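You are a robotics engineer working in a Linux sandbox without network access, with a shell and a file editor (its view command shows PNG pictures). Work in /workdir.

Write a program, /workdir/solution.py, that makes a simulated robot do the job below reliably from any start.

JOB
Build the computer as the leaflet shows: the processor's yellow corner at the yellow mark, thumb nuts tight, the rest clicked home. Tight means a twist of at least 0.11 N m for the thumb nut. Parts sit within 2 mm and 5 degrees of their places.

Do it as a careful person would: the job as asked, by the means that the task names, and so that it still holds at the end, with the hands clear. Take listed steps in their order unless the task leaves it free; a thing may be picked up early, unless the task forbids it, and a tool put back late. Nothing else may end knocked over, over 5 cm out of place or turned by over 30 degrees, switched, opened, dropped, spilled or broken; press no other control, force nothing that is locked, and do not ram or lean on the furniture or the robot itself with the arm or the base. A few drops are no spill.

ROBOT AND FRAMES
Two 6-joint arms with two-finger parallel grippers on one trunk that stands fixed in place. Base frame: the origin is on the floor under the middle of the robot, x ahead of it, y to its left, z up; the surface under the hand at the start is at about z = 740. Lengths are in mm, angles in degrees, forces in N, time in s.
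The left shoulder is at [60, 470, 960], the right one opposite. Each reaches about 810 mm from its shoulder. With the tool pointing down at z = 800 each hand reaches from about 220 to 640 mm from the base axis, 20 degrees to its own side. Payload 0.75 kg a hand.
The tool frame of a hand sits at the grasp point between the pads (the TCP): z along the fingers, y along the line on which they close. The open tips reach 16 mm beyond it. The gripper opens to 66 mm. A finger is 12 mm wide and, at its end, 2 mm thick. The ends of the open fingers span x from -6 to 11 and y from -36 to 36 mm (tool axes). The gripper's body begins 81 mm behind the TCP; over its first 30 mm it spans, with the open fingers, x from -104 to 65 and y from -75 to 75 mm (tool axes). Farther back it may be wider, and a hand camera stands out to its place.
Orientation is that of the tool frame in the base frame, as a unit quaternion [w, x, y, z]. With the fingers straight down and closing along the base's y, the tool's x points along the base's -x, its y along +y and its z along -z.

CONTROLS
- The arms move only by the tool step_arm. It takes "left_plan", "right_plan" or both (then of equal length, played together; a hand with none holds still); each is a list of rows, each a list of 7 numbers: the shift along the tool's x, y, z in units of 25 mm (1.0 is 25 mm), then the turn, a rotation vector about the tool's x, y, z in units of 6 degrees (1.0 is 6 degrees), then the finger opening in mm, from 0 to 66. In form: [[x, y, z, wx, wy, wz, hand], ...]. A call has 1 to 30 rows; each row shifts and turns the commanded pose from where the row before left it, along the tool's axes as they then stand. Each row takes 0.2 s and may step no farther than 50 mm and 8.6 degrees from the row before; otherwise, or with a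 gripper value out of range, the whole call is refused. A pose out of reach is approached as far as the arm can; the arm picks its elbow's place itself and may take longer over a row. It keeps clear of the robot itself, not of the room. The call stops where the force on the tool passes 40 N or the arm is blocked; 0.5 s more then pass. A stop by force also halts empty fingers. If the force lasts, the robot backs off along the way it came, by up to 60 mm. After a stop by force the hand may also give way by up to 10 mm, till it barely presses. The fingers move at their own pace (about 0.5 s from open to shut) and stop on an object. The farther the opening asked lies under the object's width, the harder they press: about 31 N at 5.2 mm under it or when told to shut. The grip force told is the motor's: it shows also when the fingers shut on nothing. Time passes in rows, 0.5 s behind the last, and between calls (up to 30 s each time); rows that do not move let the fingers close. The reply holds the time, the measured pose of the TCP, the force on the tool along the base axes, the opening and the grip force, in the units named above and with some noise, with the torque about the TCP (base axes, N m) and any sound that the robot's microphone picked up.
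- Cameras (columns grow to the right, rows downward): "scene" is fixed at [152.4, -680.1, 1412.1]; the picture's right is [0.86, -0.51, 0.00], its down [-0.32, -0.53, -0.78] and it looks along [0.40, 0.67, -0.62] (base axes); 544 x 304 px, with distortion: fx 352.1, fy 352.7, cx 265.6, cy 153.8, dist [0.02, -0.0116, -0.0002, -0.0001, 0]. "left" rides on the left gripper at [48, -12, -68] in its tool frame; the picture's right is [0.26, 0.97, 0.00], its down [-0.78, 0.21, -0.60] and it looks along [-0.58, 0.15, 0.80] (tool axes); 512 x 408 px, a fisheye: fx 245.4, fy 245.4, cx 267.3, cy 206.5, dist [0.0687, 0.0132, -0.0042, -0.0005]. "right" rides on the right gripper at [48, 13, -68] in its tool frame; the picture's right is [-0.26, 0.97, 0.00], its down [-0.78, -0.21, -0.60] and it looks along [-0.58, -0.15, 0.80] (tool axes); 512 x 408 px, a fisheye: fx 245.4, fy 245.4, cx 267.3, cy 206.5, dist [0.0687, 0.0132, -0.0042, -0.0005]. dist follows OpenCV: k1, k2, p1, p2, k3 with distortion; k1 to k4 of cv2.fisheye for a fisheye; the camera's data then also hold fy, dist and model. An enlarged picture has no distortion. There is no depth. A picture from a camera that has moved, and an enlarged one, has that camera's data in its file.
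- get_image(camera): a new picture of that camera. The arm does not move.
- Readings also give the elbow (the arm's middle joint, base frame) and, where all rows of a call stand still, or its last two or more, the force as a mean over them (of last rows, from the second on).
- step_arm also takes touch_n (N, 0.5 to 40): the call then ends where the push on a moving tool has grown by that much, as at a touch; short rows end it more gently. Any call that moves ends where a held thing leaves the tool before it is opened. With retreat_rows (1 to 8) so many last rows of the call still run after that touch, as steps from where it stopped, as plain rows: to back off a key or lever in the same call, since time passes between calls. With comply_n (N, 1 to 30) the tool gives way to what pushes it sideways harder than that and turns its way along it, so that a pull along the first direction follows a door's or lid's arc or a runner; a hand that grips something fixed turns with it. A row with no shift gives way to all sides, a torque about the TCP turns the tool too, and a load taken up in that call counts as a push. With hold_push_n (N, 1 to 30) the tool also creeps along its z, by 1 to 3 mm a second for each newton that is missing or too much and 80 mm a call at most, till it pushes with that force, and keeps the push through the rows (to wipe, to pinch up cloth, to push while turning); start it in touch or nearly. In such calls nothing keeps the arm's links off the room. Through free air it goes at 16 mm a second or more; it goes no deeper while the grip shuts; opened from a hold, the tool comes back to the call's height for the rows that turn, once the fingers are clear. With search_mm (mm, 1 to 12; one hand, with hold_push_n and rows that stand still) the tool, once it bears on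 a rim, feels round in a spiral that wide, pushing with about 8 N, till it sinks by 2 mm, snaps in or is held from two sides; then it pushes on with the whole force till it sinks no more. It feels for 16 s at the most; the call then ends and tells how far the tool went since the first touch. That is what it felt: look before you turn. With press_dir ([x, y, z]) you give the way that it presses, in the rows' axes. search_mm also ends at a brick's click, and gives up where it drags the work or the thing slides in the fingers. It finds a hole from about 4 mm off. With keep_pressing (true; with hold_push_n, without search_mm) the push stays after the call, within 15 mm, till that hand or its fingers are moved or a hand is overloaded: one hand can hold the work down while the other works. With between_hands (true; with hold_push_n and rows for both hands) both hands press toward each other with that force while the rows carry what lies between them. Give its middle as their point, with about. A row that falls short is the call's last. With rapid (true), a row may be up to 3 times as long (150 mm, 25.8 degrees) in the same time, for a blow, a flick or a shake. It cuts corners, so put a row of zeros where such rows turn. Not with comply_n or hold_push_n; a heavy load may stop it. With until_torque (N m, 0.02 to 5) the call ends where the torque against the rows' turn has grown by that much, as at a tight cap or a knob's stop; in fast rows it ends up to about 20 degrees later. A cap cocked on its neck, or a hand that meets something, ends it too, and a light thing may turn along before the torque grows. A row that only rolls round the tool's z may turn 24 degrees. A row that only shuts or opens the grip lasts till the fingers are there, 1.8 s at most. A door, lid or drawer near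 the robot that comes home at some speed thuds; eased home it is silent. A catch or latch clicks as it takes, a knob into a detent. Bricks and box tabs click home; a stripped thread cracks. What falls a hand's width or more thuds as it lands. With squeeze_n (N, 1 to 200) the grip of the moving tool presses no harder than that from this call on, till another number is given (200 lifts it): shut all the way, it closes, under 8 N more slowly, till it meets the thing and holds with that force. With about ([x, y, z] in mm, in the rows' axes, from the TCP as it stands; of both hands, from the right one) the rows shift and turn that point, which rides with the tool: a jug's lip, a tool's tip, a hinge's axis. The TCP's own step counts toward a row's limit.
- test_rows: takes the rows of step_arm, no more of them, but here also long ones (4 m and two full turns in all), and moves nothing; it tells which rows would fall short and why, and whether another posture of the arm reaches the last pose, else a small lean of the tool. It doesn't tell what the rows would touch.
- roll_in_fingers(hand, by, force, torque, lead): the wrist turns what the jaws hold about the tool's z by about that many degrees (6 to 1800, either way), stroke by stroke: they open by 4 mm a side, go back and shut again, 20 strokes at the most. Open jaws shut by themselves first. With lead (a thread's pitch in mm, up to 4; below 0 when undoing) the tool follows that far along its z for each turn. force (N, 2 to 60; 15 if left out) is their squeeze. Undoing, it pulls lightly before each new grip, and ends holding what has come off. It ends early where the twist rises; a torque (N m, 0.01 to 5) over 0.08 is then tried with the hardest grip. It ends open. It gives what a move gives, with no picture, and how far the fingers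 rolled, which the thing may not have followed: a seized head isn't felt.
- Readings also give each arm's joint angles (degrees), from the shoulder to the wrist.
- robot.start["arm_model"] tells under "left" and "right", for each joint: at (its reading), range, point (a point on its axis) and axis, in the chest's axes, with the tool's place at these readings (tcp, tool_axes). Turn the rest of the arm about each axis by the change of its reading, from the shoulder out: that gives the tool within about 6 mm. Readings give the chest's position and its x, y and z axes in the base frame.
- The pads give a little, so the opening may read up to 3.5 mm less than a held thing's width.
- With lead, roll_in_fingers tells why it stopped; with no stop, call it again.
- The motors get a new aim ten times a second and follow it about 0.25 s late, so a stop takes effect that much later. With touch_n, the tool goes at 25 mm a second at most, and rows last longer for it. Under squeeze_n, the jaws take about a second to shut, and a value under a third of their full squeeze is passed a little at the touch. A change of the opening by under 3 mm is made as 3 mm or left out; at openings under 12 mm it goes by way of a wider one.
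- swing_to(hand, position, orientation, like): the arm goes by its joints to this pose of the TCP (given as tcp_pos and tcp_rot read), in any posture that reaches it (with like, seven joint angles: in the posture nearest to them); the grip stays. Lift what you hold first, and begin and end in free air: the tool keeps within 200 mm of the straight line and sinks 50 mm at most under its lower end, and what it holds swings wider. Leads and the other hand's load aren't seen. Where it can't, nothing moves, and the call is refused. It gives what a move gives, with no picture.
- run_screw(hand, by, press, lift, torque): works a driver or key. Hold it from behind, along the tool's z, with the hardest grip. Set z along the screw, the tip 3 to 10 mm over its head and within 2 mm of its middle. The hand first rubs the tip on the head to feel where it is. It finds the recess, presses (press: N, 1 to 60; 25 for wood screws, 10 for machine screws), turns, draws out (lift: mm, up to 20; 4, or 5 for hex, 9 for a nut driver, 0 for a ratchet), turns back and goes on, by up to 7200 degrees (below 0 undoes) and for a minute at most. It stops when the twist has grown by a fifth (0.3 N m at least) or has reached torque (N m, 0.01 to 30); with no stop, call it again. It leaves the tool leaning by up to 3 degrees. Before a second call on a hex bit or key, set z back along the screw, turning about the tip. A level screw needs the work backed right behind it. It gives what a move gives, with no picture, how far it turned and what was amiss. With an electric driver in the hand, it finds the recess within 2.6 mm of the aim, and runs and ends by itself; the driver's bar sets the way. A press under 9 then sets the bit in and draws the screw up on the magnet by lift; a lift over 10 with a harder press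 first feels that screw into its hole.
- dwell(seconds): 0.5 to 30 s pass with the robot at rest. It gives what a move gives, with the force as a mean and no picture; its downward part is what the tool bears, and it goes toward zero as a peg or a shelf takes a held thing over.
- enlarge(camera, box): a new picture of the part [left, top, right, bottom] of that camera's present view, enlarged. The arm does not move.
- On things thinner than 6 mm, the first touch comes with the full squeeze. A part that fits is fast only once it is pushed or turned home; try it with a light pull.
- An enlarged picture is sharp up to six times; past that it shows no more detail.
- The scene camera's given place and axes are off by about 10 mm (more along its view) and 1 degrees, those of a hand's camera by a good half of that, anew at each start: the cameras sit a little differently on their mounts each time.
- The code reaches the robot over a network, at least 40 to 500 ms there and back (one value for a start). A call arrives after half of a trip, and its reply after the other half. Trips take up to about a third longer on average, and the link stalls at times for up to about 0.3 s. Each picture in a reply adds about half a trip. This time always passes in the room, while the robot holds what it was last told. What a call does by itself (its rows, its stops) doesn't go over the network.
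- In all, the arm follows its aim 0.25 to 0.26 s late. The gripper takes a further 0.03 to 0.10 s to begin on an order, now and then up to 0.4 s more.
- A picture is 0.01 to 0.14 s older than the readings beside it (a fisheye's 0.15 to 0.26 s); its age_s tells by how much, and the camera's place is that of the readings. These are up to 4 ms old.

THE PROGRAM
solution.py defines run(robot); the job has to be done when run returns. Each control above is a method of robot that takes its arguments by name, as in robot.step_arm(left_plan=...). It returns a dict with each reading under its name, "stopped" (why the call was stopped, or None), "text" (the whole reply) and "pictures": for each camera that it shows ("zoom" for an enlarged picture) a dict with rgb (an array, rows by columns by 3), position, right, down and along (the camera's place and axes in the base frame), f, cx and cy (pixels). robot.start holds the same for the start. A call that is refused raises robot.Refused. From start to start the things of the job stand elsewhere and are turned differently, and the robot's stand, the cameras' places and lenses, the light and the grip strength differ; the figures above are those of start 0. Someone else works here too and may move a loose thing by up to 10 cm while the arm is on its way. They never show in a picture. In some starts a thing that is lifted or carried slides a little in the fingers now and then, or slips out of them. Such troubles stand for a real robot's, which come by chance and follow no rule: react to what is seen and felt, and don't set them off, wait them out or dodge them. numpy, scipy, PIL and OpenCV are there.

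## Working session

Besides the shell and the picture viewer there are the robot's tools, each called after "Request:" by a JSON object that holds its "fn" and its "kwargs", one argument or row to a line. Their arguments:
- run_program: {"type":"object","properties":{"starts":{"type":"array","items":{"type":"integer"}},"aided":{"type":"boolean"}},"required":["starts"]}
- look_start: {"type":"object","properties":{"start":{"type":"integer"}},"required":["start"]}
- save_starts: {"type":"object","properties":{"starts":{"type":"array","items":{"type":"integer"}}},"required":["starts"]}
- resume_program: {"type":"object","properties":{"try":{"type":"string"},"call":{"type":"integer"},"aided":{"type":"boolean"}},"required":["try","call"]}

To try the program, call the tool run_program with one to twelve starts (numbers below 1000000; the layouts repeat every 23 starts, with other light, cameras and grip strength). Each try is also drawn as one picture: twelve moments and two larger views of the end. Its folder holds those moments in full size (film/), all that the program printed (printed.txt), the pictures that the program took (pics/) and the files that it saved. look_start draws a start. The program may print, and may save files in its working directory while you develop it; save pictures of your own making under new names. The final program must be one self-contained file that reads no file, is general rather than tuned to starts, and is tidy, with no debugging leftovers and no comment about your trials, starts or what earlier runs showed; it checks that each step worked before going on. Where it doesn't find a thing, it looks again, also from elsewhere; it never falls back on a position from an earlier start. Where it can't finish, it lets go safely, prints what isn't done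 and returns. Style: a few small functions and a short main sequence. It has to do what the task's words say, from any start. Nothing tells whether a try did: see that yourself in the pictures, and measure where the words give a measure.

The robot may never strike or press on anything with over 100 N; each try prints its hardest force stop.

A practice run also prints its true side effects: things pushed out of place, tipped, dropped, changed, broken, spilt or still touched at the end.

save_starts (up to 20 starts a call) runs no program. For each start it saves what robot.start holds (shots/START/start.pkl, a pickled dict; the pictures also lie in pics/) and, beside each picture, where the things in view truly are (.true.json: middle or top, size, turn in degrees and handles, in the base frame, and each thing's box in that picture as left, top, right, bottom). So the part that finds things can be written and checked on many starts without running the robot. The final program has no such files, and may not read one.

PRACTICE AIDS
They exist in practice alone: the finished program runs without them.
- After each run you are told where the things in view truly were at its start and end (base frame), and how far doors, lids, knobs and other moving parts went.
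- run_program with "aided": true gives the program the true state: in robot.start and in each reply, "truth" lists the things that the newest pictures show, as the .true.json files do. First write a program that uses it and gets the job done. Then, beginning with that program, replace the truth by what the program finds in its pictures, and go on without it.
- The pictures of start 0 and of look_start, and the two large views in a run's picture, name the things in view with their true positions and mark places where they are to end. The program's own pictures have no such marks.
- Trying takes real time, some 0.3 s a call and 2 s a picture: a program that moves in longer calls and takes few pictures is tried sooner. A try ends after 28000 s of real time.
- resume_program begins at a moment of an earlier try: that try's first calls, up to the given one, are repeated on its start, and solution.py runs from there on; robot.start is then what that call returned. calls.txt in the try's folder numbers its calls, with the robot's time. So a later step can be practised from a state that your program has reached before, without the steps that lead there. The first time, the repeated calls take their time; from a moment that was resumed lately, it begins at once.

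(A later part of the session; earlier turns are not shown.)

```bash
cd /workdir/dev; wc -l src/*; cat src/c_kit.py
```

```text
  215 src/a_geom.py
  208 src/b_vision.py
  218 src/c_kit.py
   66 src/d_kin.py
  282 src/e_arm.py
  147 src/f_scene.py
  122 src/f_search.py
  213 src/g_plan.py
  269 src/h_skills.py
   49 src/i_screw.py
   98 src/j_drag.py
   79 src/k_main.py
 1966 total


# ---------------------------------------------------------------- the kit
# The world frame is the kit's: its origin is the middle of the mat's top, its axes are the base's.

BLUE, WOOD, GREY, BLACK, GREEN = (77, 106, 139), (135, 108, 80), (112, 121, 129), (28, 30, 32), (64, 110, 88)
WHITE, GOLD, DARK, RED, TEAL = (215, 225, 228), (170, 160, 94), (75, 82, 86), (142, 33, 30), (50, 145, 152)
YELLOW, COPPER, PURPLE, CREAM = (230, 209, 84), (140, 80, 38), (80, 45, 125), (226, 226, 212)
STEEL, LIME, SLATE, OLIVE = (200, 215, 215), (90, 186, 100), (50, 70, 95), (100, 110, 35)
ROSE, MAROON, MOSS, ASH = (165, 50, 58), (95, 20, 22), (55, 95, 78), (85, 86, 92)
QUARTERS = ((1, 1), (-1, 1), (-1, -1), (1, -1))
BOARD_HOLES = ((-90, -90), (90, 90), (-50, -90), (-30, 90))


def rounded(x, y, dx, dy, r, z0, z1, colour, **more):
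    a = np.radians([0, 30, 60, 90])
    return prism([(x + sx * (dx / 2 - r + r * c), y + sy * (dy / 2 - r + r * s))
                  for sx, sy in QUARTERS for c, s in zip(np.cos(a), np.sin(a))], z0, z1, colour, **more)


def socket(x, y, dx, dy, wall, z0, z1, reach=(999, 999), colour=ASH, side=BLACK, weight=0.4):
    """Walls with a bevelled mouth round an opening; they may only reach some way from its corners."""
    walls, half = [], np.array([dx, dy]) / 2
    for axis, sign in product((0, 1), (1, -1)):
        u, v, gap = half[axis], half[1 - axis] + wall * (half[axis] <= half[1 - axis]), half[1 - axis] - reach[1 - axis]
        profile = (u + wall, z0), (u + wall, z1), (u + 0.45 * wall, z1), (u, z1 - 0.75 * wall), (u, z0)
        walls += [Solid([(*np.add((x, y), (sign * a, b)[::1 - 2 * axis]), z) for a, z in profile for b in span], colour, side, weight)
                  for span in (((gap, v), (-gap, -v)) if gap > 0 else ((-v, v),))]
    return walls


BENCH = Shape([
    box(-215, 400, -800, 800, -40, -8, WOOD, weight=0),
    block(0, 0, 355.5, 831.2, -8, 0, BLUE, side=WOOD, weight=0.5),
    *[box(-180, 180, s * 418.3, s * 432, -8, 12.7, WOOD, weight=0.2) for s in (1, -1)],
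    *[disc(-120, y, 2.2, 0, 7, SLATE, sides=6, weight=0) for y in (135, 83, 31, -21)],
    block(-115, 210, 20, 20, 0, 10, BLUE, weight=0), *[block(50, y, 170, 10, 0, 12, BLUE, weight=0) for y in (230, 350)],
    *[block(110, y, 78, 15, 0, 17, SLATE, weight=0) for y in (-300, -360)],
    *[block(90, y, 137, 7, 0, 7.9, SLATE, weight=0) for y in (-195, -240)]])
PLATE = Shape([
    rounded(45, 0, 219.6, 300, 8, 0, 10, GREY, side=DARK),
    *[disc(45 + x, 41 + y, 5.6, 10, 18.4, (225, 215, 140), sides=6, side=(95, 82, 45)) for x, y in BOARD_HOLES],
    *[disc(45 + x, 41 + y, 2.4, 18.4, 28.3, STEEL, weight=0.5) for x, y in BOARD_HOLES[:2]],
    *[disc(45 + x, 41 + y, 2.2, 18.4, 24, GREY, weight=0) for x, y in BOARD_HOLES[2:]],
    disc(-29.8, -110.6, 13.9, 10, 28, DARK, side=BLACK), disc(-29.8, -110.6, 9.6, 28, 28.1, (8, 8, 8)),
    *[wall for y in (-93, -127) for wall in socket(95.5, y, 70.6, 7.6, 4.1, 10, 31.9, colour=GREY)]])
LEAFLET = Shape([box(195, 400, -300, 300, -8, 300, WHITE, weight=0)])

BOARD = Shape([
    block(0, 0, 200, 200, 0, 2, GREEN),
    block(42, 12, 38.1, 38.1, 2, 3.8, GOLD), *socket(42, 12, 38.4, 38.4, 2.9, 2, 7.1, (8.2, 8.2)),
    block(-16, 25, 20.1, 70, 2, 3.7, ASH, side=BLACK), *socket(-16, 25, 22.6, 72.6, 2.1, 2, 7.5, (2.3, 27.2)),
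    prism([(10.6, 31.2), (10.6, 43.4), (22.7, 43.4)], 2, 2.1, YELLOW),
    block(-84, -50, 27.3, 29.3, 2, 6.2, ASH, side=BLACK),
    *[wall for x, y, length in ((-88, 46.4, 25.8), (-52, 16, 86.7))
      for wall in socket(x, y, 2, length, 2.95, 2, 8.6, colour=WHITE, side=DARK)],
    *[wall for y in (-65.9, -87.9) for wall in socket(30, y, 128.4, 2, 2.95, 2, 8.6)],
    box(-14.8, 74.9, 76.2, 99.8, 2, 29.1, STEEL, side=MOSS),
    *[disc(42, y, 4.5, 2, 13.8, WHITE, side=MOSS, weight=0.5) for y in (-40, 64)],
    *[disc(42, y, 2, 13.8, 25, STEEL, weight=0) for y in (-40, 64)],
    *[disc(88, 12 * k - 22, 3.1, 2, 9.6, WHITE, side=MOSS) for k in range(7)],
    *[disc(x, y, r, 2, z, colour) for x, y in BOARD_HOLES for r, z, colour in ((5.7, 2.1, WHITE), (3, 2.2, BLACK))]])
PROCESSOR = Shape([block(0, 0, 38, 38, 0, 1.3, GREEN), block(0, 0, 33.8, 33.8, 1.3, 4, (150, 161, 154)),
                   prism([(-16.5, 16.5), (-16.5, 3.5), (-3.5, 16.5)], 4, 4.1, YELLOW)])
COOLER = Shape([block(0, 0, 36, 36, 0, 9.4, COPPER, weight=0), block(0, 0, 52.2, 78.4, 9.4, 31.8, COPPER, weight=0.6),
                block(0, 0, 18, 119.8, 6.5, 8.5, STEEL), *[disc(0, y, 3.05, 8.5, 8.6, BLACK) for y in (52, -52)],
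                *socket(0, 0, 50.9, 50.9, 1.95, 31.8, 36.6, (9.6, 9.6))])
FAN = Shape([rounded(0, 0, 50.1, 50.1, 3, 0, 15.2, CREAM, side=(157, 157, 140)), disc(0, 0, 22.9, 15.2, 15.3, (57, 57, 53))])
SINK = Shape([block(0, 0, 22, 72, 0, 4.5, (38, 18, 78), side=PURPLE),
              *[block(x, 0, 2, 72, 4.5, 14, (125, 85, 165), side=(50, 28, 95), weight=1 if abs(x) > 8 else 0.4)
                for x in range(-10, 11, 4)]])
NUT = Shape([disc(0, 0, 5.3, 0, 29, RED, side=MAROON), disc(0, 0, 8.8, 29, 41.8, MAROON, side=MAROON),
             disc(0, 0, 8.1, 41.8, 43, RED, side=MAROON)])
MEMORY = Shape([block(0, 0, 132.2, 7.4, 5.8, 36, ROSE), box(-66.5, -35, -3.8, 3.8, 33.8, 36.1, WHITE),
                block(0, 0, 128, 1.6, 0, 6, OLIVE, weight=0.5)])
GRAPHICS = Shape([box(-8, 8, -83.9, 78.2, 5.6, 70.6, DARK, side=(60, 70, 80)), box(-9, 9, 78.2, 79.2, 5.6, 75, STEEL, weight=0.3),
                  block(0, 0, 1.6, 86, 0, 5.6, OLIVE, weight=0.5)])
SOUND = Shape([box(-5.9, 5.9, -59.4, 46.9, 6, 57, YELLOW), box(-9, 9, 46.9, 48.1, 6, 61, STEEL, weight=0.3),
               block(0, 0, 1.6, 25, 0, 6, OLIVE, weight=0.5)])
DRIVE = Shape([block(0, 0, 69.6, 6.9, 0, 100, TEAL)])
BUTTON = Shape([disc(0, 0, 9, 0, 17, SLATE, weight=0.3), disc(0, 0, 11.95, 17, 23.5, LIME, side=(60, 135, 70)),
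                disc(0, 0, 8, 23.5, 25.5, LIME, weight=0)])

FINGER = [Solid([(x, y, 15) for x in (-2.2, 7.8) for y in (0, 1.4)]
                + [(x, y, -39) for x in (-20.4, 19.3) for y in (4.8, 22.9)], BLACK),
          Solid([(x, y, z) for z, xs, ys in ((-39, (-20.4, 19.3), (4.8, 22.9)), (-52, (-25, 29), (6, 28)),
                                             (-81, (-22, 22), (8, 28))) for x in xs for y in ys], BLACK, weight=0)]
FINGERS = Shape(FINGER), Shape([Solid(s.points * [1, -1, 1], BLACK, weight=s.weight) for s in FINGER])
PALM = Shape([box(-22, 22, -75, 75, -108, -81, BLACK, weight=0), box(-30, 30, -32, 32, -215, -108, BLACK, weight=0),
              box(-104, -30, -23, 23, -140, -96, BLACK, weight=0)])


PINCH = np.array([2.8, 0, 10])


class Grasp:
    """A way to hold a part: the tool's pose in the part's frame, the width held, and how much to shun it."""

    def __init__(self, pose, width, cost=0.0):
        self.pose, self.width, self.cost, self.meant = pose, width, cost, pose

    def square(self):
        """Let the pads lie flat on the part, as they were meant to."""
        axis, pinch = self.meant[:3, 1], apply(self.pose, PINCH)
        pose = turned(self.pose, np.degrees(np.cross(self.pose[:3, 1], axis)), pinch)
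        self.pose = shifted(pose, axis * (axis @ (apply(self.meant, PINCH) - pinch)))


def pinches(point, axis, width, way=-Z, tilts=range(-65, 66, 5), cost=0.0):
    """Grasps that close along `axis` and reach as deep as `point` along `way`, tilted about that axis."""
    found = []
    for tilt in tilts:
        along = rot(np.multiply(axis, tilt)) @ way
        middle = point - 5 * way * (np.cos(np.radians(tilt)) + abs(np.sin(np.radians(tilt))))
        for across in (axis, -axis):
            R = np.array([np.cross(across, along), across, along]).T
            found.append(Grasp(frame(middle - R @ PINCH, R), width, cost))
    return found


def slid(point, along, offsets, price, *how, cost=0.0, **more):
    """The same pinches at several offsets along a line, at a price for each mm."""
    return [g for d in offsets for g in pinches(np.array(point) + d * along, *how, cost=cost + price * abs(d), **more)]


def round_pinches(point, width, tilts=range(-90, 91, 10)):
    return [g for turn in range(0, 180, 15) for g in pinches(np.array(point), rot(Z * turn) @ Y, width, tilts=tilts)]


class Kind:
    """A kind of part: its shape, where the kit keeps it, how it can be held, and the turns that leave it alike.

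    `rest` is how it may be put down on the mat, if at all.
    """

    def __init__(self, name, shape, homes, grasps, turns=(0,), rest=None, weight=0.3):
        self.name, self.shape, self.homes, self.grasps, self.turns = name, shape, homes, grasps, turns
        self.rest, self.weight = rest, weight
        self.tools, self.costs = np.array([grasp.pose for grasp in grasps]), np.array([grasp.cost for grasp in grasps])
        self.top = shape.high[(shape.low[:, :2] <= 1.5).all(1) & (shape.high[:, :2] >= -1.5).all(1), 2].max()
        self.palette, *self.dots = shape.dots(300)
        self.hull = shape.skin(shape.radius / 3)
        self.skin = shape.skin(max(5, shape.radius / 8))

    def alike(self, pose):
        return np.array([pose @ frame(R=rot(Z * turn)) for turn in self.turns])


ANY_TURN, UPRIGHT, LYING = range(0, 360, 15), frame(), frame((-20, 0, 5.3), rot(84 * Y))
KINDS = {kind.name: kind for kind in (
    Kind('plate', PLATE, [(0, 0, 0)], round_pinches((-29.8, -110.6, 15), 27.8, range(-40, 41, 20))
         + [g for y in (-93, -127) for g in slid((95.5, y, 19), X, range(-30, 31, 15), 0, Y, 15.6, tilts=range(-50, 51, 10))]),
    Kind('motherboard', BOARD, [(50, 290, 12)], slid((12, 88.1, 8), X, (0, -10), 0.02, Y, 23.8), weight=2.5),
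    Kind('processor', PROCESSOR, [(-115, 210, 10)],
         [g for a, b in ((X, Y), (Y, X)) for g in slid((0, 0, 0.5), a, (0, -4, 4), 0.1, b, 38)], rest=UPRIGHT),
    Kind('cooler', COOLER, [(-115, 330, 0)], slid((0, 0, 18), Y, (0, -10, 10, -20, 20), 0.05, X, 52.2), (0, 180), UPRIGHT),
    Kind('thumb nut', NUT, [(-120, y, 0) for y in (135, 83, 31, -21)], round_pinches((0, 0, 30.5), 17.5), ANY_TURN, LYING),
    Kind('fan', FAN, [(-120, -90, 0)],
         [g for a, b in ((X, Y), (Y, X)) for g in slid((0, 0, 5.5), a, (0, -7, 7), 0.05, b, 50)], (0, 90, 180, 270), UPRIGHT),
    Kind('heat sink', SINK, [(-135, -185, 0)], slid((0, 0, 6), Y, (0, -12, 12, -24, 24), 0.03, X, 22), (0, 180), UPRIGHT),
    Kind('memory stick', MEMORY, [(90, -195, 2), (90, -240, 2)],
         [g for z in (19, 24) for g in slid((0, 0, z), X, range(-45, 46, 15), 0.04, Y, 7.1, cost=z / 30 - 0.6)]),
    Kind('sound card', SOUND, [(-85, -315, 2)], slid((0, -5, 36), Y, range(-30, 31, 15), 0.03, X, 11.8)),
    Kind('graphics card', GRAPHICS, [(-20, -315, 2)], slid((0, 0, 48), Y, range(-45, 46, 15), 0.03, X, 16)),
    Kind('power button', BUTTON, [(-140, -290, 0)], round_pinches((0, 0, 18), 24), ANY_TURN, UPRIGHT),
    Kind('drive', DRIVE, [(110, -300, 0), (110, -360, 0)], slid((0, 0, 78), X, (0, -15, 15), 0.03, Y, 6.9)))}


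class Part(Body):
    """A part; `seen` tells that its place is roughly known, `sure` that it can serve as a landmark."""

    def __init__(self, kind, home):
        super().__init__(kind.shape, frame(home))
        self.kind, self.seen, self.sure, self.fitted = kind, True, True, kind.name == 'plate'
        self.rested, self.clicked = self.pose, False

    @property
    def middle(self):
        return apply(self.pose, self.shape.middle)

    def level(self):
        """Roll a round part that lies on its side till its y is level, as its grasps need that."""
        axis = self.pose[:3, 2]
        if self.kind.turns is ANY_TURN and axis[2] < 0.9:
            y = unit(np.cross(Z, axis))
            self.pose = frame(self.pose[:3, 3], np.array([np.cross(y, axis), y, axis]).T)

    def like(self, goal):
        """Of the poses that are like the goal, the one nearest to the part's."""
        turn = rotvec(inv(goal) @ self.pose)[2]
        if self.kind.turns is not ANY_TURN:
            turn = min(self.kind.turns, key=lambda option: abs(wrap(option - turn)))
        return goal @ frame(R=rot(Z * turn))


class Seat:
    """A place on a host for a kind of part.

    Its guides begin `entry` mm higher, and hold the part from `inside` mm on; `force` is the most that clicks it home.
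    """

    def __init__(self, name, host, at, entry, inside, force=0):
        self.name, self.host, self.at, self.entry, self.inside, self.force = name, host, frame(at), entry, inside, force


STEPS = (
    Seat('motherboard', 'plate', (45, 41, 18.4), 10.5, 3.5),
    *[Seat('thumb nut', 'plate', (x, y, 25), 4.3, 1.5) for x, y in ((-45, -49), (135, 131))],
    Seat('processor', 'motherboard', (42, 12, 4), 3, 4),
    Seat('cooler', 'motherboard', (42, 12, 8), 10.5, 4),
    *[Seat('thumb nut', 'motherboard', (42, y, 21.2), 4.3, 1.5) for y in (-40, 64)],
    Seat('heat sink', 'motherboard', (-16, 25, 4), 3, 3.5, 26),
    Seat('fan', 'cooler', (0, 0, 32), 4, 3.5, 26),
    *[Seat('memory stick', 'motherboard', (30, y, 4), 5, 3.2, 26) for y in (-65.9, -87.9)],
    Seat('sound card', 'motherboard', (-88, 46.4, 4), 5, 3.2, 26),
    Seat('graphics card', 'motherboard', (-52, 16, 4), 5, 3.2, 26),
    Seat('power button', 'plate', (-29.8, -110.6, 12), 16, 10, 20),
    *[Seat('drive', 'plate', (95.5, y, 10), 22, 16, 26) for y in (-93, -127)])
```

```bash
cd /workdir/dev; cat src/e_arm.py src/f_scene.py
```

```text
# ---------------------------------------------------------------- arm control

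KIT_AT = np.array([500.0, -20, 748])
STIFFNESS = np.array([1050, 3800, 4500, 700, 1200, 400])
EYES = {'left': twist([47.7, -12.2, -68.2, -31.1, -24.05, 72.35]), 'right': twist([47.7, 12.7, -68.3, -25.72, -33.42, 100.78])}
OPEN = 66
# The errors of an arm's readings: joint offsets, flex of shoulder and elbow, place of the base, play in the joints.
OFFSET, FLEX, BASE, PLAY = slice(0, 6), slice(6, 8), slice(8, 11), slice(11, 17)
PLAY_SIZE = np.array([0.08, 0.08, 0.08, 0.15, 0.15, 0.15])
HAND_BALLS = np.array([(0, 0, -150, 45), (-65, 0, -118, 45), (0, 48, -92, 36), (0, -48, -92, 36), (0, 0, -92, 40), (48, 0, -72, 24),
                       (0, 35, -50, 30), (0, -35, -50, 30), (0, 25, -10, 26), (0, -25, -10, 26)])
CLOUD = np.vstack([np.zeros(3), np.random.default_rng(0).normal(size=(2000, 3))])
RADII = np.r_[np.full(7, 50), np.full(7, 42), HAND_BALLS[:, 3]]


class Trouble(Exception):
    """A step did not go as it should."""


class Arm:
    """One arm: its readings, the joint angles it is told, and what pictures have taught about its errors."""

    def __init__(self, robot, side):
        self.robot, self.side, self.eye = robot, side, EYES[side]
        self.errors = np.r_[np.zeros(8), -KIT_AT, np.zeros(6)]
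        self.doubt = np.diag(np.r_[1.5, 1.2, 1.5, 2.5, 2.5, 2.5, 1, 1, 15, 15, 1, PLAY_SIZE] ** 2)
        self.edges = np.zeros((2, 6))
        self.opening, self.held, self.grasp, self.aim, self.clicked = OPEN, None, None, None, False
        self.q = None
        self.read(robot.start)
        self.aim = self.q + self.slack(self.q).mean(0)
        self.sample = robot.start['pictures'][side]

    def read(self, reply):
        side = self.side
        w, *v = reply[side + '_tcp_rot']
        q = np.delete(reply[side + '_joint angles'], 2) * SIGNS[side]
        self.refine(q, frame(reply[side + '_tcp_pos'], Rotation.from_quat([*v, w]).as_matrix()))
        self.force, self.moment = np.array(reply[side + '_force']), np.array(reply[side + '_moment'])
        self.width = reply[side + '_grip_width']

    def refine(self, q, tool):
        """Take in joint readings, sharpened by the finer reading of the tool's pose."""
        J = jacobian(self.side, q)
        q = q + np.linalg.solve(J.T @ J + 2 * np.eye(6), J.T @ gap(tool, forward(self.side, q)))
        if self.q is not None:
            keep = np.ones(17)
            keep[PLAY] = np.exp(-np.abs(q - self.q) / 6 - 0.05)
            self.errors, self.doubt = self.errors * keep, self.doubt * np.outer(keep, keep)
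            self.doubt[PLAY, PLAY] += np.diag((1 - keep[PLAY] ** 2) * PLAY_SIZE ** 2)
        self.q = q

    def levers(self, q):
        """The lever (m) that a weight at the tool has on each joint."""
        return -np.degrees(jacobian(self.side, q)[2]) / 1000

    def joint_errors(self, q):
        """The matrix that turns the errors into angles at the joints."""
        M = np.zeros((6, 17))
        M[:, OFFSET] = M[:, PLAY] = np.eye(6)
        M[1:3, FLEX] = np.diag(self.levers(q)[1:3] - [0.5, 0.3])
        return M

    def true(self, q):
        return shifted(forward(self.side, q + self.joint_errors(q) @ self.errors), self.errors[BASE])

    @property
    def tool(self):
        return self.true(self.q)

    @property
    def shoulder(self):
        return SHOULDER[self.side] + self.errors[BASE]

    def solve(self, T, near=None):
        """The joint readings at which the tool truly stands at T."""
        q = inverse(self.side, shifted(T, -self.errors[BASE]), near)
        return q - self.joint_errors(q) @ self.errors

    def margin(self, T):
        """How many degrees the tightest joint has to spare at one or many poses."""
        T = shifted(T, -self.errors[BASE])
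        q = bent_down(self.side, T)
        stretched, q = q[..., 2] < LOWEST[2], q - self.errors[OFFSET]
        spare = np.minimum(np.minimum(q - LOWEST, HIGHEST - q).min(-1), q[..., 4] - 8)
        at_trunk = np.linalg.norm((T @ [-30, 0, -170, 1])[..., :2], axis=-1) < 230
        return np.where(stretched | at_trunk, -99.0, spare)

    def sensitivity(self):
        H = jacobian(self.side, self.q) @ self.joint_errors(self.q)
        H[:3, BASE] = np.eye(3)
        return H

    def learn(self, tool, doubt):
        """Kalman update from a sighting of the tool's true pose."""
        H = self.sensitivity()
        gain = self.doubt @ H.T @ np.linalg.inv(H @ self.doubt @ H.T + doubt)
        self.errors = self.errors + gain @ gap(tool, self.tool)
        self.doubt = self.doubt - gain @ H @ self.doubt

    def bodies(self, q=None):
        tool = self.tool if q is None else self.true(q)
        return [Body(shape, tool @ frame(Y * s * self.width / 2)) for shape, s in zip(FINGERS, (1, -1))] + [Body(PALM, tool)]

    def balls(self, q):
        """The middles of the balls that cover the arm."""
        frames = chain(self.side, q + self.joint_errors(q) @ self.errors)
        shoulder, elbow, wrist = (frames[k][:3, 3] for k in (0, 2, 3))
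        return np.vstack([np.linspace(shoulder, elbow, 7), np.linspace(elbow, wrist, 7),
                          apply(frames[-1], HAND_BALLS[:, :3])]) + self.errors[BASE]

    def slack(self, q):
        """How far the command must lead each joint to move it down and up its scale, against weight and friction."""
        lever = self.levers(q)
        sag = -lever * [0, 2.35, 1.4, 3.5, 3, 0]
        if self.held:
            sag = sag + self.bear(apply(inv(self.grasp.pose), self.held.shape.middle), self.held.kind.weight * Z, q)
        friction = np.array([0.25, 0.21 + abs(lever[1]), 0.35, 0.15, 0.17, 0.3])
        return np.array([sag - friction, sag + friction]) + self.edges

    def call(self, control, **arguments):
        """Work a control, and take in the readings, the sound of a catch, and the loss of a held part."""
        try:
            reply = getattr(self.robot, control)(**arguments)
        except self.robot.Refused as refusal:
            raise Trouble('the %s arm refused: %s' % (self.side, refusal))
        self.read(reply)
        for line in reply['text'].splitlines():
            if line.startswith('heard') and ('snap' in line or 'pop' in line):
                self.clicked = line.rfind('snap') > line.rfind('pop')
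        if reply['stopped']:
            self.aim = self.q + self.slack(self.q).mean(0)
        if self.held and (self.width < 0.6 * self.grasp.width - 2 or 'left the tool' in str(reply['stopped'])):
            part, self.held = self.held, None
            part.pose = part.rested
            raise Trouble('the %s slipped out of the fingers' % part.kind.name)
        if self.held:
            self.held.pose = self.tool @ inv(self.grasp.pose)
        if reply['stopped']:
            raise Trouble('the %s arm stopped: %s' % (self.side, reply['stopped']))

    def swing(self, aim):
        T = forward(self.side, aim)
        *v, w = Rotation.from_matrix(T[:3, :3]).as_quat()
        self.call('swing_to', hand=self.side, position=T[:3, 3].tolist(), orientation=[w, *v],
                  like=np.insert(aim * SIGNS[self.side], 2, 0).tolist())
        self.aim, self.edges = aim, 0.6 * self.edges

    def send(self, aims, **options):
        """Play commanded joint angles as rows."""
        rows, last = [], self.aim
        for aim in aims:
            aim = np.clip(aim, LOWEST - [4, 3, 8, 9, 4, 4], HIGHEST + [4, 0.9, 6, 9, 5, 4])
            d = gap(forward(self.side, aim), forward(self.side, last))
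            count = int(max(np.linalg.norm(d[:3]) / 42, np.linalg.norm(d[3:]) / 7.5, np.abs(aim - last).max() / 12)) + 1
            steps = np.linspace(last, aim, count + 1)
            for a, b in zip(steps, steps[1:]):
                d = untwist(inv(forward(self.side, a)) @ forward(self.side, b))
                rows.append((b, [*(d / [25, 25, 25, 6, 6, 6]).round(6).tolist(), float(self.opening)]))
            last = aim
        for start in range(0, len(rows), 30):
            some = rows[start:start + 30]
            self.aim = some[-1][0]
            self.call('step_arm', **{self.side + '_plan': [row for _, row in some]}, **options)

    def follow(self, path, free=True, opening=None, **options):
        """Move through joint readings, leading each joint by its slack; in free air, learn that slack."""
        lead, last, aims, heading_ = self.aim - self.q, self.q, [], np.zeros(6)
        if opening is not None:
            self.opening, aims = opening, [self.aim]
        for q in path:
            lead = np.clip(lead + 10 * (q - last), *self.slack(q))
            heading_ = np.clip(heading_ + q - last, -0.3, 0.3)
            aims.append(q + lead)
            last = q
        before = self.q
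        self.send(aims, **options)
        if free:
            self.learn_slack(heading_ * (np.abs(self.q - before) > 0.15))

    def learn_slack(self, moved):
        beyond = self.aim - self.q - self.slack(self.q)
        at_edge = [(moved < -0.1) | (beyond[0] < 0), (moved > 0.1) | (beyond[1] > 0)]
        self.edges = np.clip(self.edges + 0.35 * beyond * at_edge, -0.8, 0.8)
        self.edges[:, 3:] = self.edges[:, 3:].mean(0)

    def line(self, start, goal, pace):
        """Joint readings along a straight line, `pace` mm apart and closer toward the end."""
        d = gap(goal, start)
        count = int(max(np.linalg.norm(d[:3]), 4 * np.linalg.norm(d[3:])) / pace) + 1
        shares = np.r_[np.arange(1, count) / count, 1 - 0.4 / count, 1 - 0.12 / count, 1]
        path = [self.q]
        for share in shares:
            path.append(self.solve(between(start, goal, share), path[-1]))
        return path[1:]

    def move(self, goal, pace=10, free=True):
        self.follow(self.line(self.tool, goal, pace), free)

    def nudge(self, goal, point, free=True):
        """Bring a point of the tool to its goal by a pure shift of the command, which leaves the wrist calm."""
        tool, J = self.tool, jacobian(self.side, self.q)
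        J[:3] += np.cross(np.radians(J[3:].T), tool[:3, :3] @ point).T
        miss = np.r_[apply(goal, point) - apply(tool, point), gap(goal, tool)[3:]]
        band, per_mm = self.slack(self.q), np.linalg.inv(jacobian(self.side, self.aim))[:, :3]
        shift, before = np.zeros(3), self.q
        for size in (5, 2, 0.7, 0.25):
            shifts = shift + size * CLOUD
            lead = np.clip(self.aim - self.q, *band) + shifts @ per_mm.T
            left = miss - (lead - np.clip(lead, *band)) @ J.T
            shift = shifts[(((left / [0.3, 0.3, 1, 1, 1, 1]) ** 2).sum(1) + (shifts ** 2).sum(1) / 150).argmin()]
        self.send([inverse(self.side, shifted(forward(self.side, self.aim), shift), self.aim)])
        if free:
            self.learn_slack(self.q - before)

    def miss(self, goal, point):
        return apply(goal, point) - apply(self.tool, point)

    def settle(self, goal, point=PINCH, within=(0.6, 1.5, 0.9), tries=6):
        """Correct the tool until a point of it is close enough to its goal: sideways, in height and in angle."""
        for _ in range(tries):
            miss, askew = self.miss(goal, point), np.abs(gap(goal, self.tool)[3:]).max()
            if askew > within[2] or miss[2] > within[1] or np.linalg.norm(miss) > 5:
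                self.follow([self.solve(goal, self.q)] * 2)
            elif np.hypot(*miss[:2]) > within[0] or miss[2] < -within[1]:
                self.nudge(goal, point)
            else:
                return True
        return False

    def lower(self, goal, point, entry):
        """Creep straight down to a pose, or until something bears the tool; tells the height that is left.

        The last of the way before the height `entry` is only taken when the point is well in line.
        """
        stuck = waited = 0
        while stuck < 3 and self.miss(goal, point)[2] < -0.4:
            *aside, height = -self.miss(goal, point)
            wait = entry + 0.5 < height < entry + 3 and np.hypot(*aside) > 0.7 and waited < 3
            step = 0.2 if wait else min(2.5, max(1.6, height - entry - 2.2)) if height > entry else 2.5
            self.nudge(shifted(goal, max(height - step, -0.8) * Z), point, free=height - step > entry + 0.5)
            waited += wait
            stuck = stuck + 1 if not wait and height + self.miss(goal, point)[2] < 0.4 else 0
        return -self.miss(goal, point)[2]

    def grip(self, opening, squeeze=200):
        self.opening = float(np.clip(opening, 0, OPEN))
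        self.send([self.aim], squeeze_n=squeeze)

    def bear(self, point, force, q):
        """The lead of each joint that makes a point of the tool push with a force."""
        lever = self.true(q)[:3, :3] @ point
        J = jacobian(self.side, q)
        return (np.degrees(J[:3]).T @ force + J[3:].T @ np.cross(lever, force)) / STIFFNESS

    def press(self, point, force, rows=4):
        """Push a point of the tool with a force from where it stands, and wait for it to give."""
        sag = self.slack(self.q)
        lead = self.bear(point, force, self.q)
        lead = lead + sag.mean(0) + np.clip(lead, *(sag - sag.mean(0)))
        self.send(list(np.linspace(self.aim, self.q + lead, rows + 1)[1:]) + [self.q + lead])

    def relax(self, point):
        """Ease a push off without pulling."""
        self.press(point, -2.5 * Z, 3)

    def haul(self, goal):
        """Drag what the fingers hold to a pose, with a pull that grows while it stays behind."""
        start, pull = self.tool, np.zeros(3)
        length = np.hypot(*self.miss(goal, PINCH)[:2])
        for _ in range(50):
            left = np.hypot(*self.miss(goal, PINCH)[:2])
            if left < 3 or np.linalg.norm(pull) > 25:
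                break
            ahead = between(start, goal, np.clip(1 - (left - 9) / length, 0.1, 1))
            q = self.solve(ahead, self.q)
            self.send([q + self.slack(q).mean(0) + self.bear(PINCH, pull, q)] * 2)
            pull += 0.13 * self.miss(ahead, PINCH) * [1, 1, 0]
            say('haul', gap(goal, self.tool), pull, self.force, self.width)
        self.press(PINCH, np.zeros(3))


# ---------------------------------------------------------------- the scene as the robot knows it

FLOOR = np.diag([0.02, 0.02, 0.02, 0.004, 0.004, 0.004])


class Scene:
    """The bench, the parts and both arms, kept in line with the hand cameras' pictures."""

    def __init__(self, robot):
        self.robot = robot
        self.bench, self.leaflet = Body(BENCH, frame()), Body(LEAFLET, frame())
        self.parts = [Part(kind, home) for kind in KINDS.values() for home in kind.homes]
        self.arms = [Arm(robot, side) for side in SHOULDER]

    def other(self, arm):
        return self.arms[arm is self.arms[0]]

    def named(self, name):
        return [part for part in self.parts if part.kind.name == name]

    def hands(self):
        return [body for arm in self.arms for body in arm.bodies()]

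    def things(self):
        return [self.bench, self.leaflet] + [part for part in self.parts if part.seen]

    def marks(self, without=()):
        return [self.bench] + [part for part in self.parts if part.sure and part not in without]

    def pictures(self, arm, point=None, radius=None):
        """The whole view of a hand's camera at rest, and an enlarged one of a ball round a point."""
        arm.call('dwell', seconds=0.5)
        wide, found = Shot(arm.sample, arm.tool @ arm.eye), []
        if point is not None and wide.inside(wide.project(point), 20):
            half = np.clip(wide.f[0] * radius / np.linalg.norm(point - wide.pose[:3, 3]), 40, 130)
            middle = np.clip(wide.project(point), half, wide.size - half)
            reply = self.robot.enlarge(camera=arm.side, box=[int(v) for v in (*(middle - half), *(middle + half))])
            found = [reply['pictures']['zoom']]
        found.insert(0, self.robot.get_image(camera=arm.side)['pictures'][arm.side])
        return [Shot(picture, wide.pose) for picture in found]

    def locate(self, arm, shots, marks=None, search=True):
        """Find the camera among the things whose places are sure, and learn the arm's errors from that."""
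        marks = marks or self.marks()
        others = self.hands() + [body for body in self.things() if body not in marks]
        for widen in (1.3, 3) if search else (1.3,):
            H, tool = arm.sensitivity(), arm.tool
            spread = widen * np.linalg.cholesky(H @ arm.doubt @ H.T + np.diag([1, 1, 1, 0.1, 0.1, 0.1]))
            fit = Fit(shots, marks, others, frame(tool[:3, 3]), spread, search)
            if fit.score > 0.45 and fit.count > 60:
                arm.learn(inv(fit.move) @ tool, 4 * fit.doubt + FLOOR)
                break
        for shot in shots:
            shot.pose, shot.hands = arm.tool @ arm.eye, self.hands()
        if arm.held:
            arm.held.pose = arm.tool @ inv(arm.grasp.pose)
        return fit.score > 0.45

    def look(self, arm, point=None, radius=45, without=(), close=None):
        """Take a whole picture and an enlarged one; the things in `close` have the last word on the camera's place."""
        shots = self.pictures(arm, point, radius)
        self.locate(arm, shots[:1], self.marks(without))
        if len(shots) > 1:
            shots[1].pose = shots[0].pose
            self.locate(arm, shots, close or self.marks(without), search=False)
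        return shots

    def build(self):
        return [part for part in self.parts if part.fitted]

    def goal(self, seat):
        return self.named(seat.host)[0].pose @ seat.at

    def track_build(self, arm, spread=3):
        """The plate slides on the mat when it is pushed: follow it with all that is on it."""
        build, shots = self.build(), self.pictures(arm)
        self.locate(arm, shots, self.marks(build))
        others = self.hands() + [body for body in self.things() if body not in build]
        fit = Fit(shots, build, others, frame(build[0].middle), spread * np.array([1, 1, 0.01, 0.005, 0.005, 0.4]))
        for part in build if fit.good else ():
            part.pose = fit.move @ part.pose
        say('build', fit.score, fit.change, untwist(build[0].pose)); snap('build', shots)
        return fit.good

    def calibrate_eye(self, arm, shots):
        """Find where the camera sits on its hand from the outline of the open fingers."""
        for spread in ([5, 5, 6, 0.4, 0.4, 0.4], [3, 3, 4, 0.3, 0.3, 0.3]):
            for shot in shots:
                shot.pose = arm.tool @ arm.eye
            fit = Fit(shots, arm.bodies()[:2], [], shots[0].pose, spread)
            arm.eye = inv(arm.tool) @ inv(fit.move) @ shots[0].pose

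    def find_kit(self, shots):
        """Shift the kit under the first pictures until its colours match them."""
        xs, ys = np.meshgrid(np.arange(-200, 200, 14.0), np.arange(-440, 440, 14.0))
        eye = np.array([0, 0, 5000.0])
        rays = unit(np.c_[xs.ravel(), ys.ravel(), np.zeros(xs.size)] - eye)
        depth, _, _, colour = cast([self.bench] + self.parts, eye, rays)
        points, model = eye + rays * depth[:, None], hue(colour)
        shifts = np.array([(x, y, 0) for x in range(-120, 121, 10) for y in range(-180, 181, 10)], float)
        total = np.zeros(len(shifts))
        for shot in shots:
            pixels = shot.project(points + shifts[:, None])
            seen = lookup(cv2.GaussianBlur(shot.rgb, (0, 0), 4), pixels)
            w = (shot.inside(pixels) & (seen.max(-1) > 55))[..., None]
            a, b = (w * (v - (w * v).sum(1, keepdims=True) / (1 + w.sum(1, keepdims=True))) for v in (hue(seen), model))
            total += (a * b).sum((1, 2)) / np.sqrt(((a * a).sum((1, 2)) + 3) * ((b * b).sum((1, 2)) + 3))
        for arm in self.arms:
            arm.errors[BASE] -= shifts[total.argmax()]

    def fit(self, part, shots, spread, at=None):
        others = self.hands() + [body for body in self.things() if body is not part]
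        return Fit(shots, [part], others, frame(part.middle if at is None else at), spread)

    def measure(self, part, shots, prior, at=None):
        """Correct a part's pose from one camera's shots, which tell its distance poorly.

        `prior` is the covariance of its error about a point; returns the fit and what is left of that.
        """
        base = frame(part.middle if at is None else at)
        fit = self.fit(part, shots, 1.5 * np.linalg.cholesky(prior), base[:3, 3])
        if not fit.good:
            return fit, prior
        sight = np.r_[unit(part.middle - shots[0].pose[:3, 3]), 0, 0, 0]
        gain = prior @ np.linalg.inv(prior + 4 * fit.doubt + 3 * FLOOR + 6 * np.outer(sight, sight))
        part.pose = base @ twist(gain @ fit.change) @ inv(base) @ part.pose
        return fit, prior - gain @ prior

    def measure_held(self, arm, views):
        """Measure how a part sits in the fingers, from the shots of one or two cameras."""
        tool = arm.tool
        arm.grasp.square()
        for slip in (1, 3):
            arm.held.pose, good = tool @ inv(arm.grasp.pose), False
            axes = np.kron(np.eye(2), tool[:3, :3]) * [1.5 * slip, 0.6, 1.5 * slip, 0.8, 2.5 * slip, 0.8]
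            doubt = axes @ axes.T
            for shots in views:
                fit, doubt = self.measure(arm.held, shots, doubt, apply(tool, PINCH))
                good |= fit.good and fit.score > 0.5
                snap('held %.2f' % fit.score, shots)
            if good:
                arm.grasp.pose = inv(arm.held.pose) @ tool
                break
        arm.held.pose = tool @ inv(arm.grasp.pose)
        return good
```

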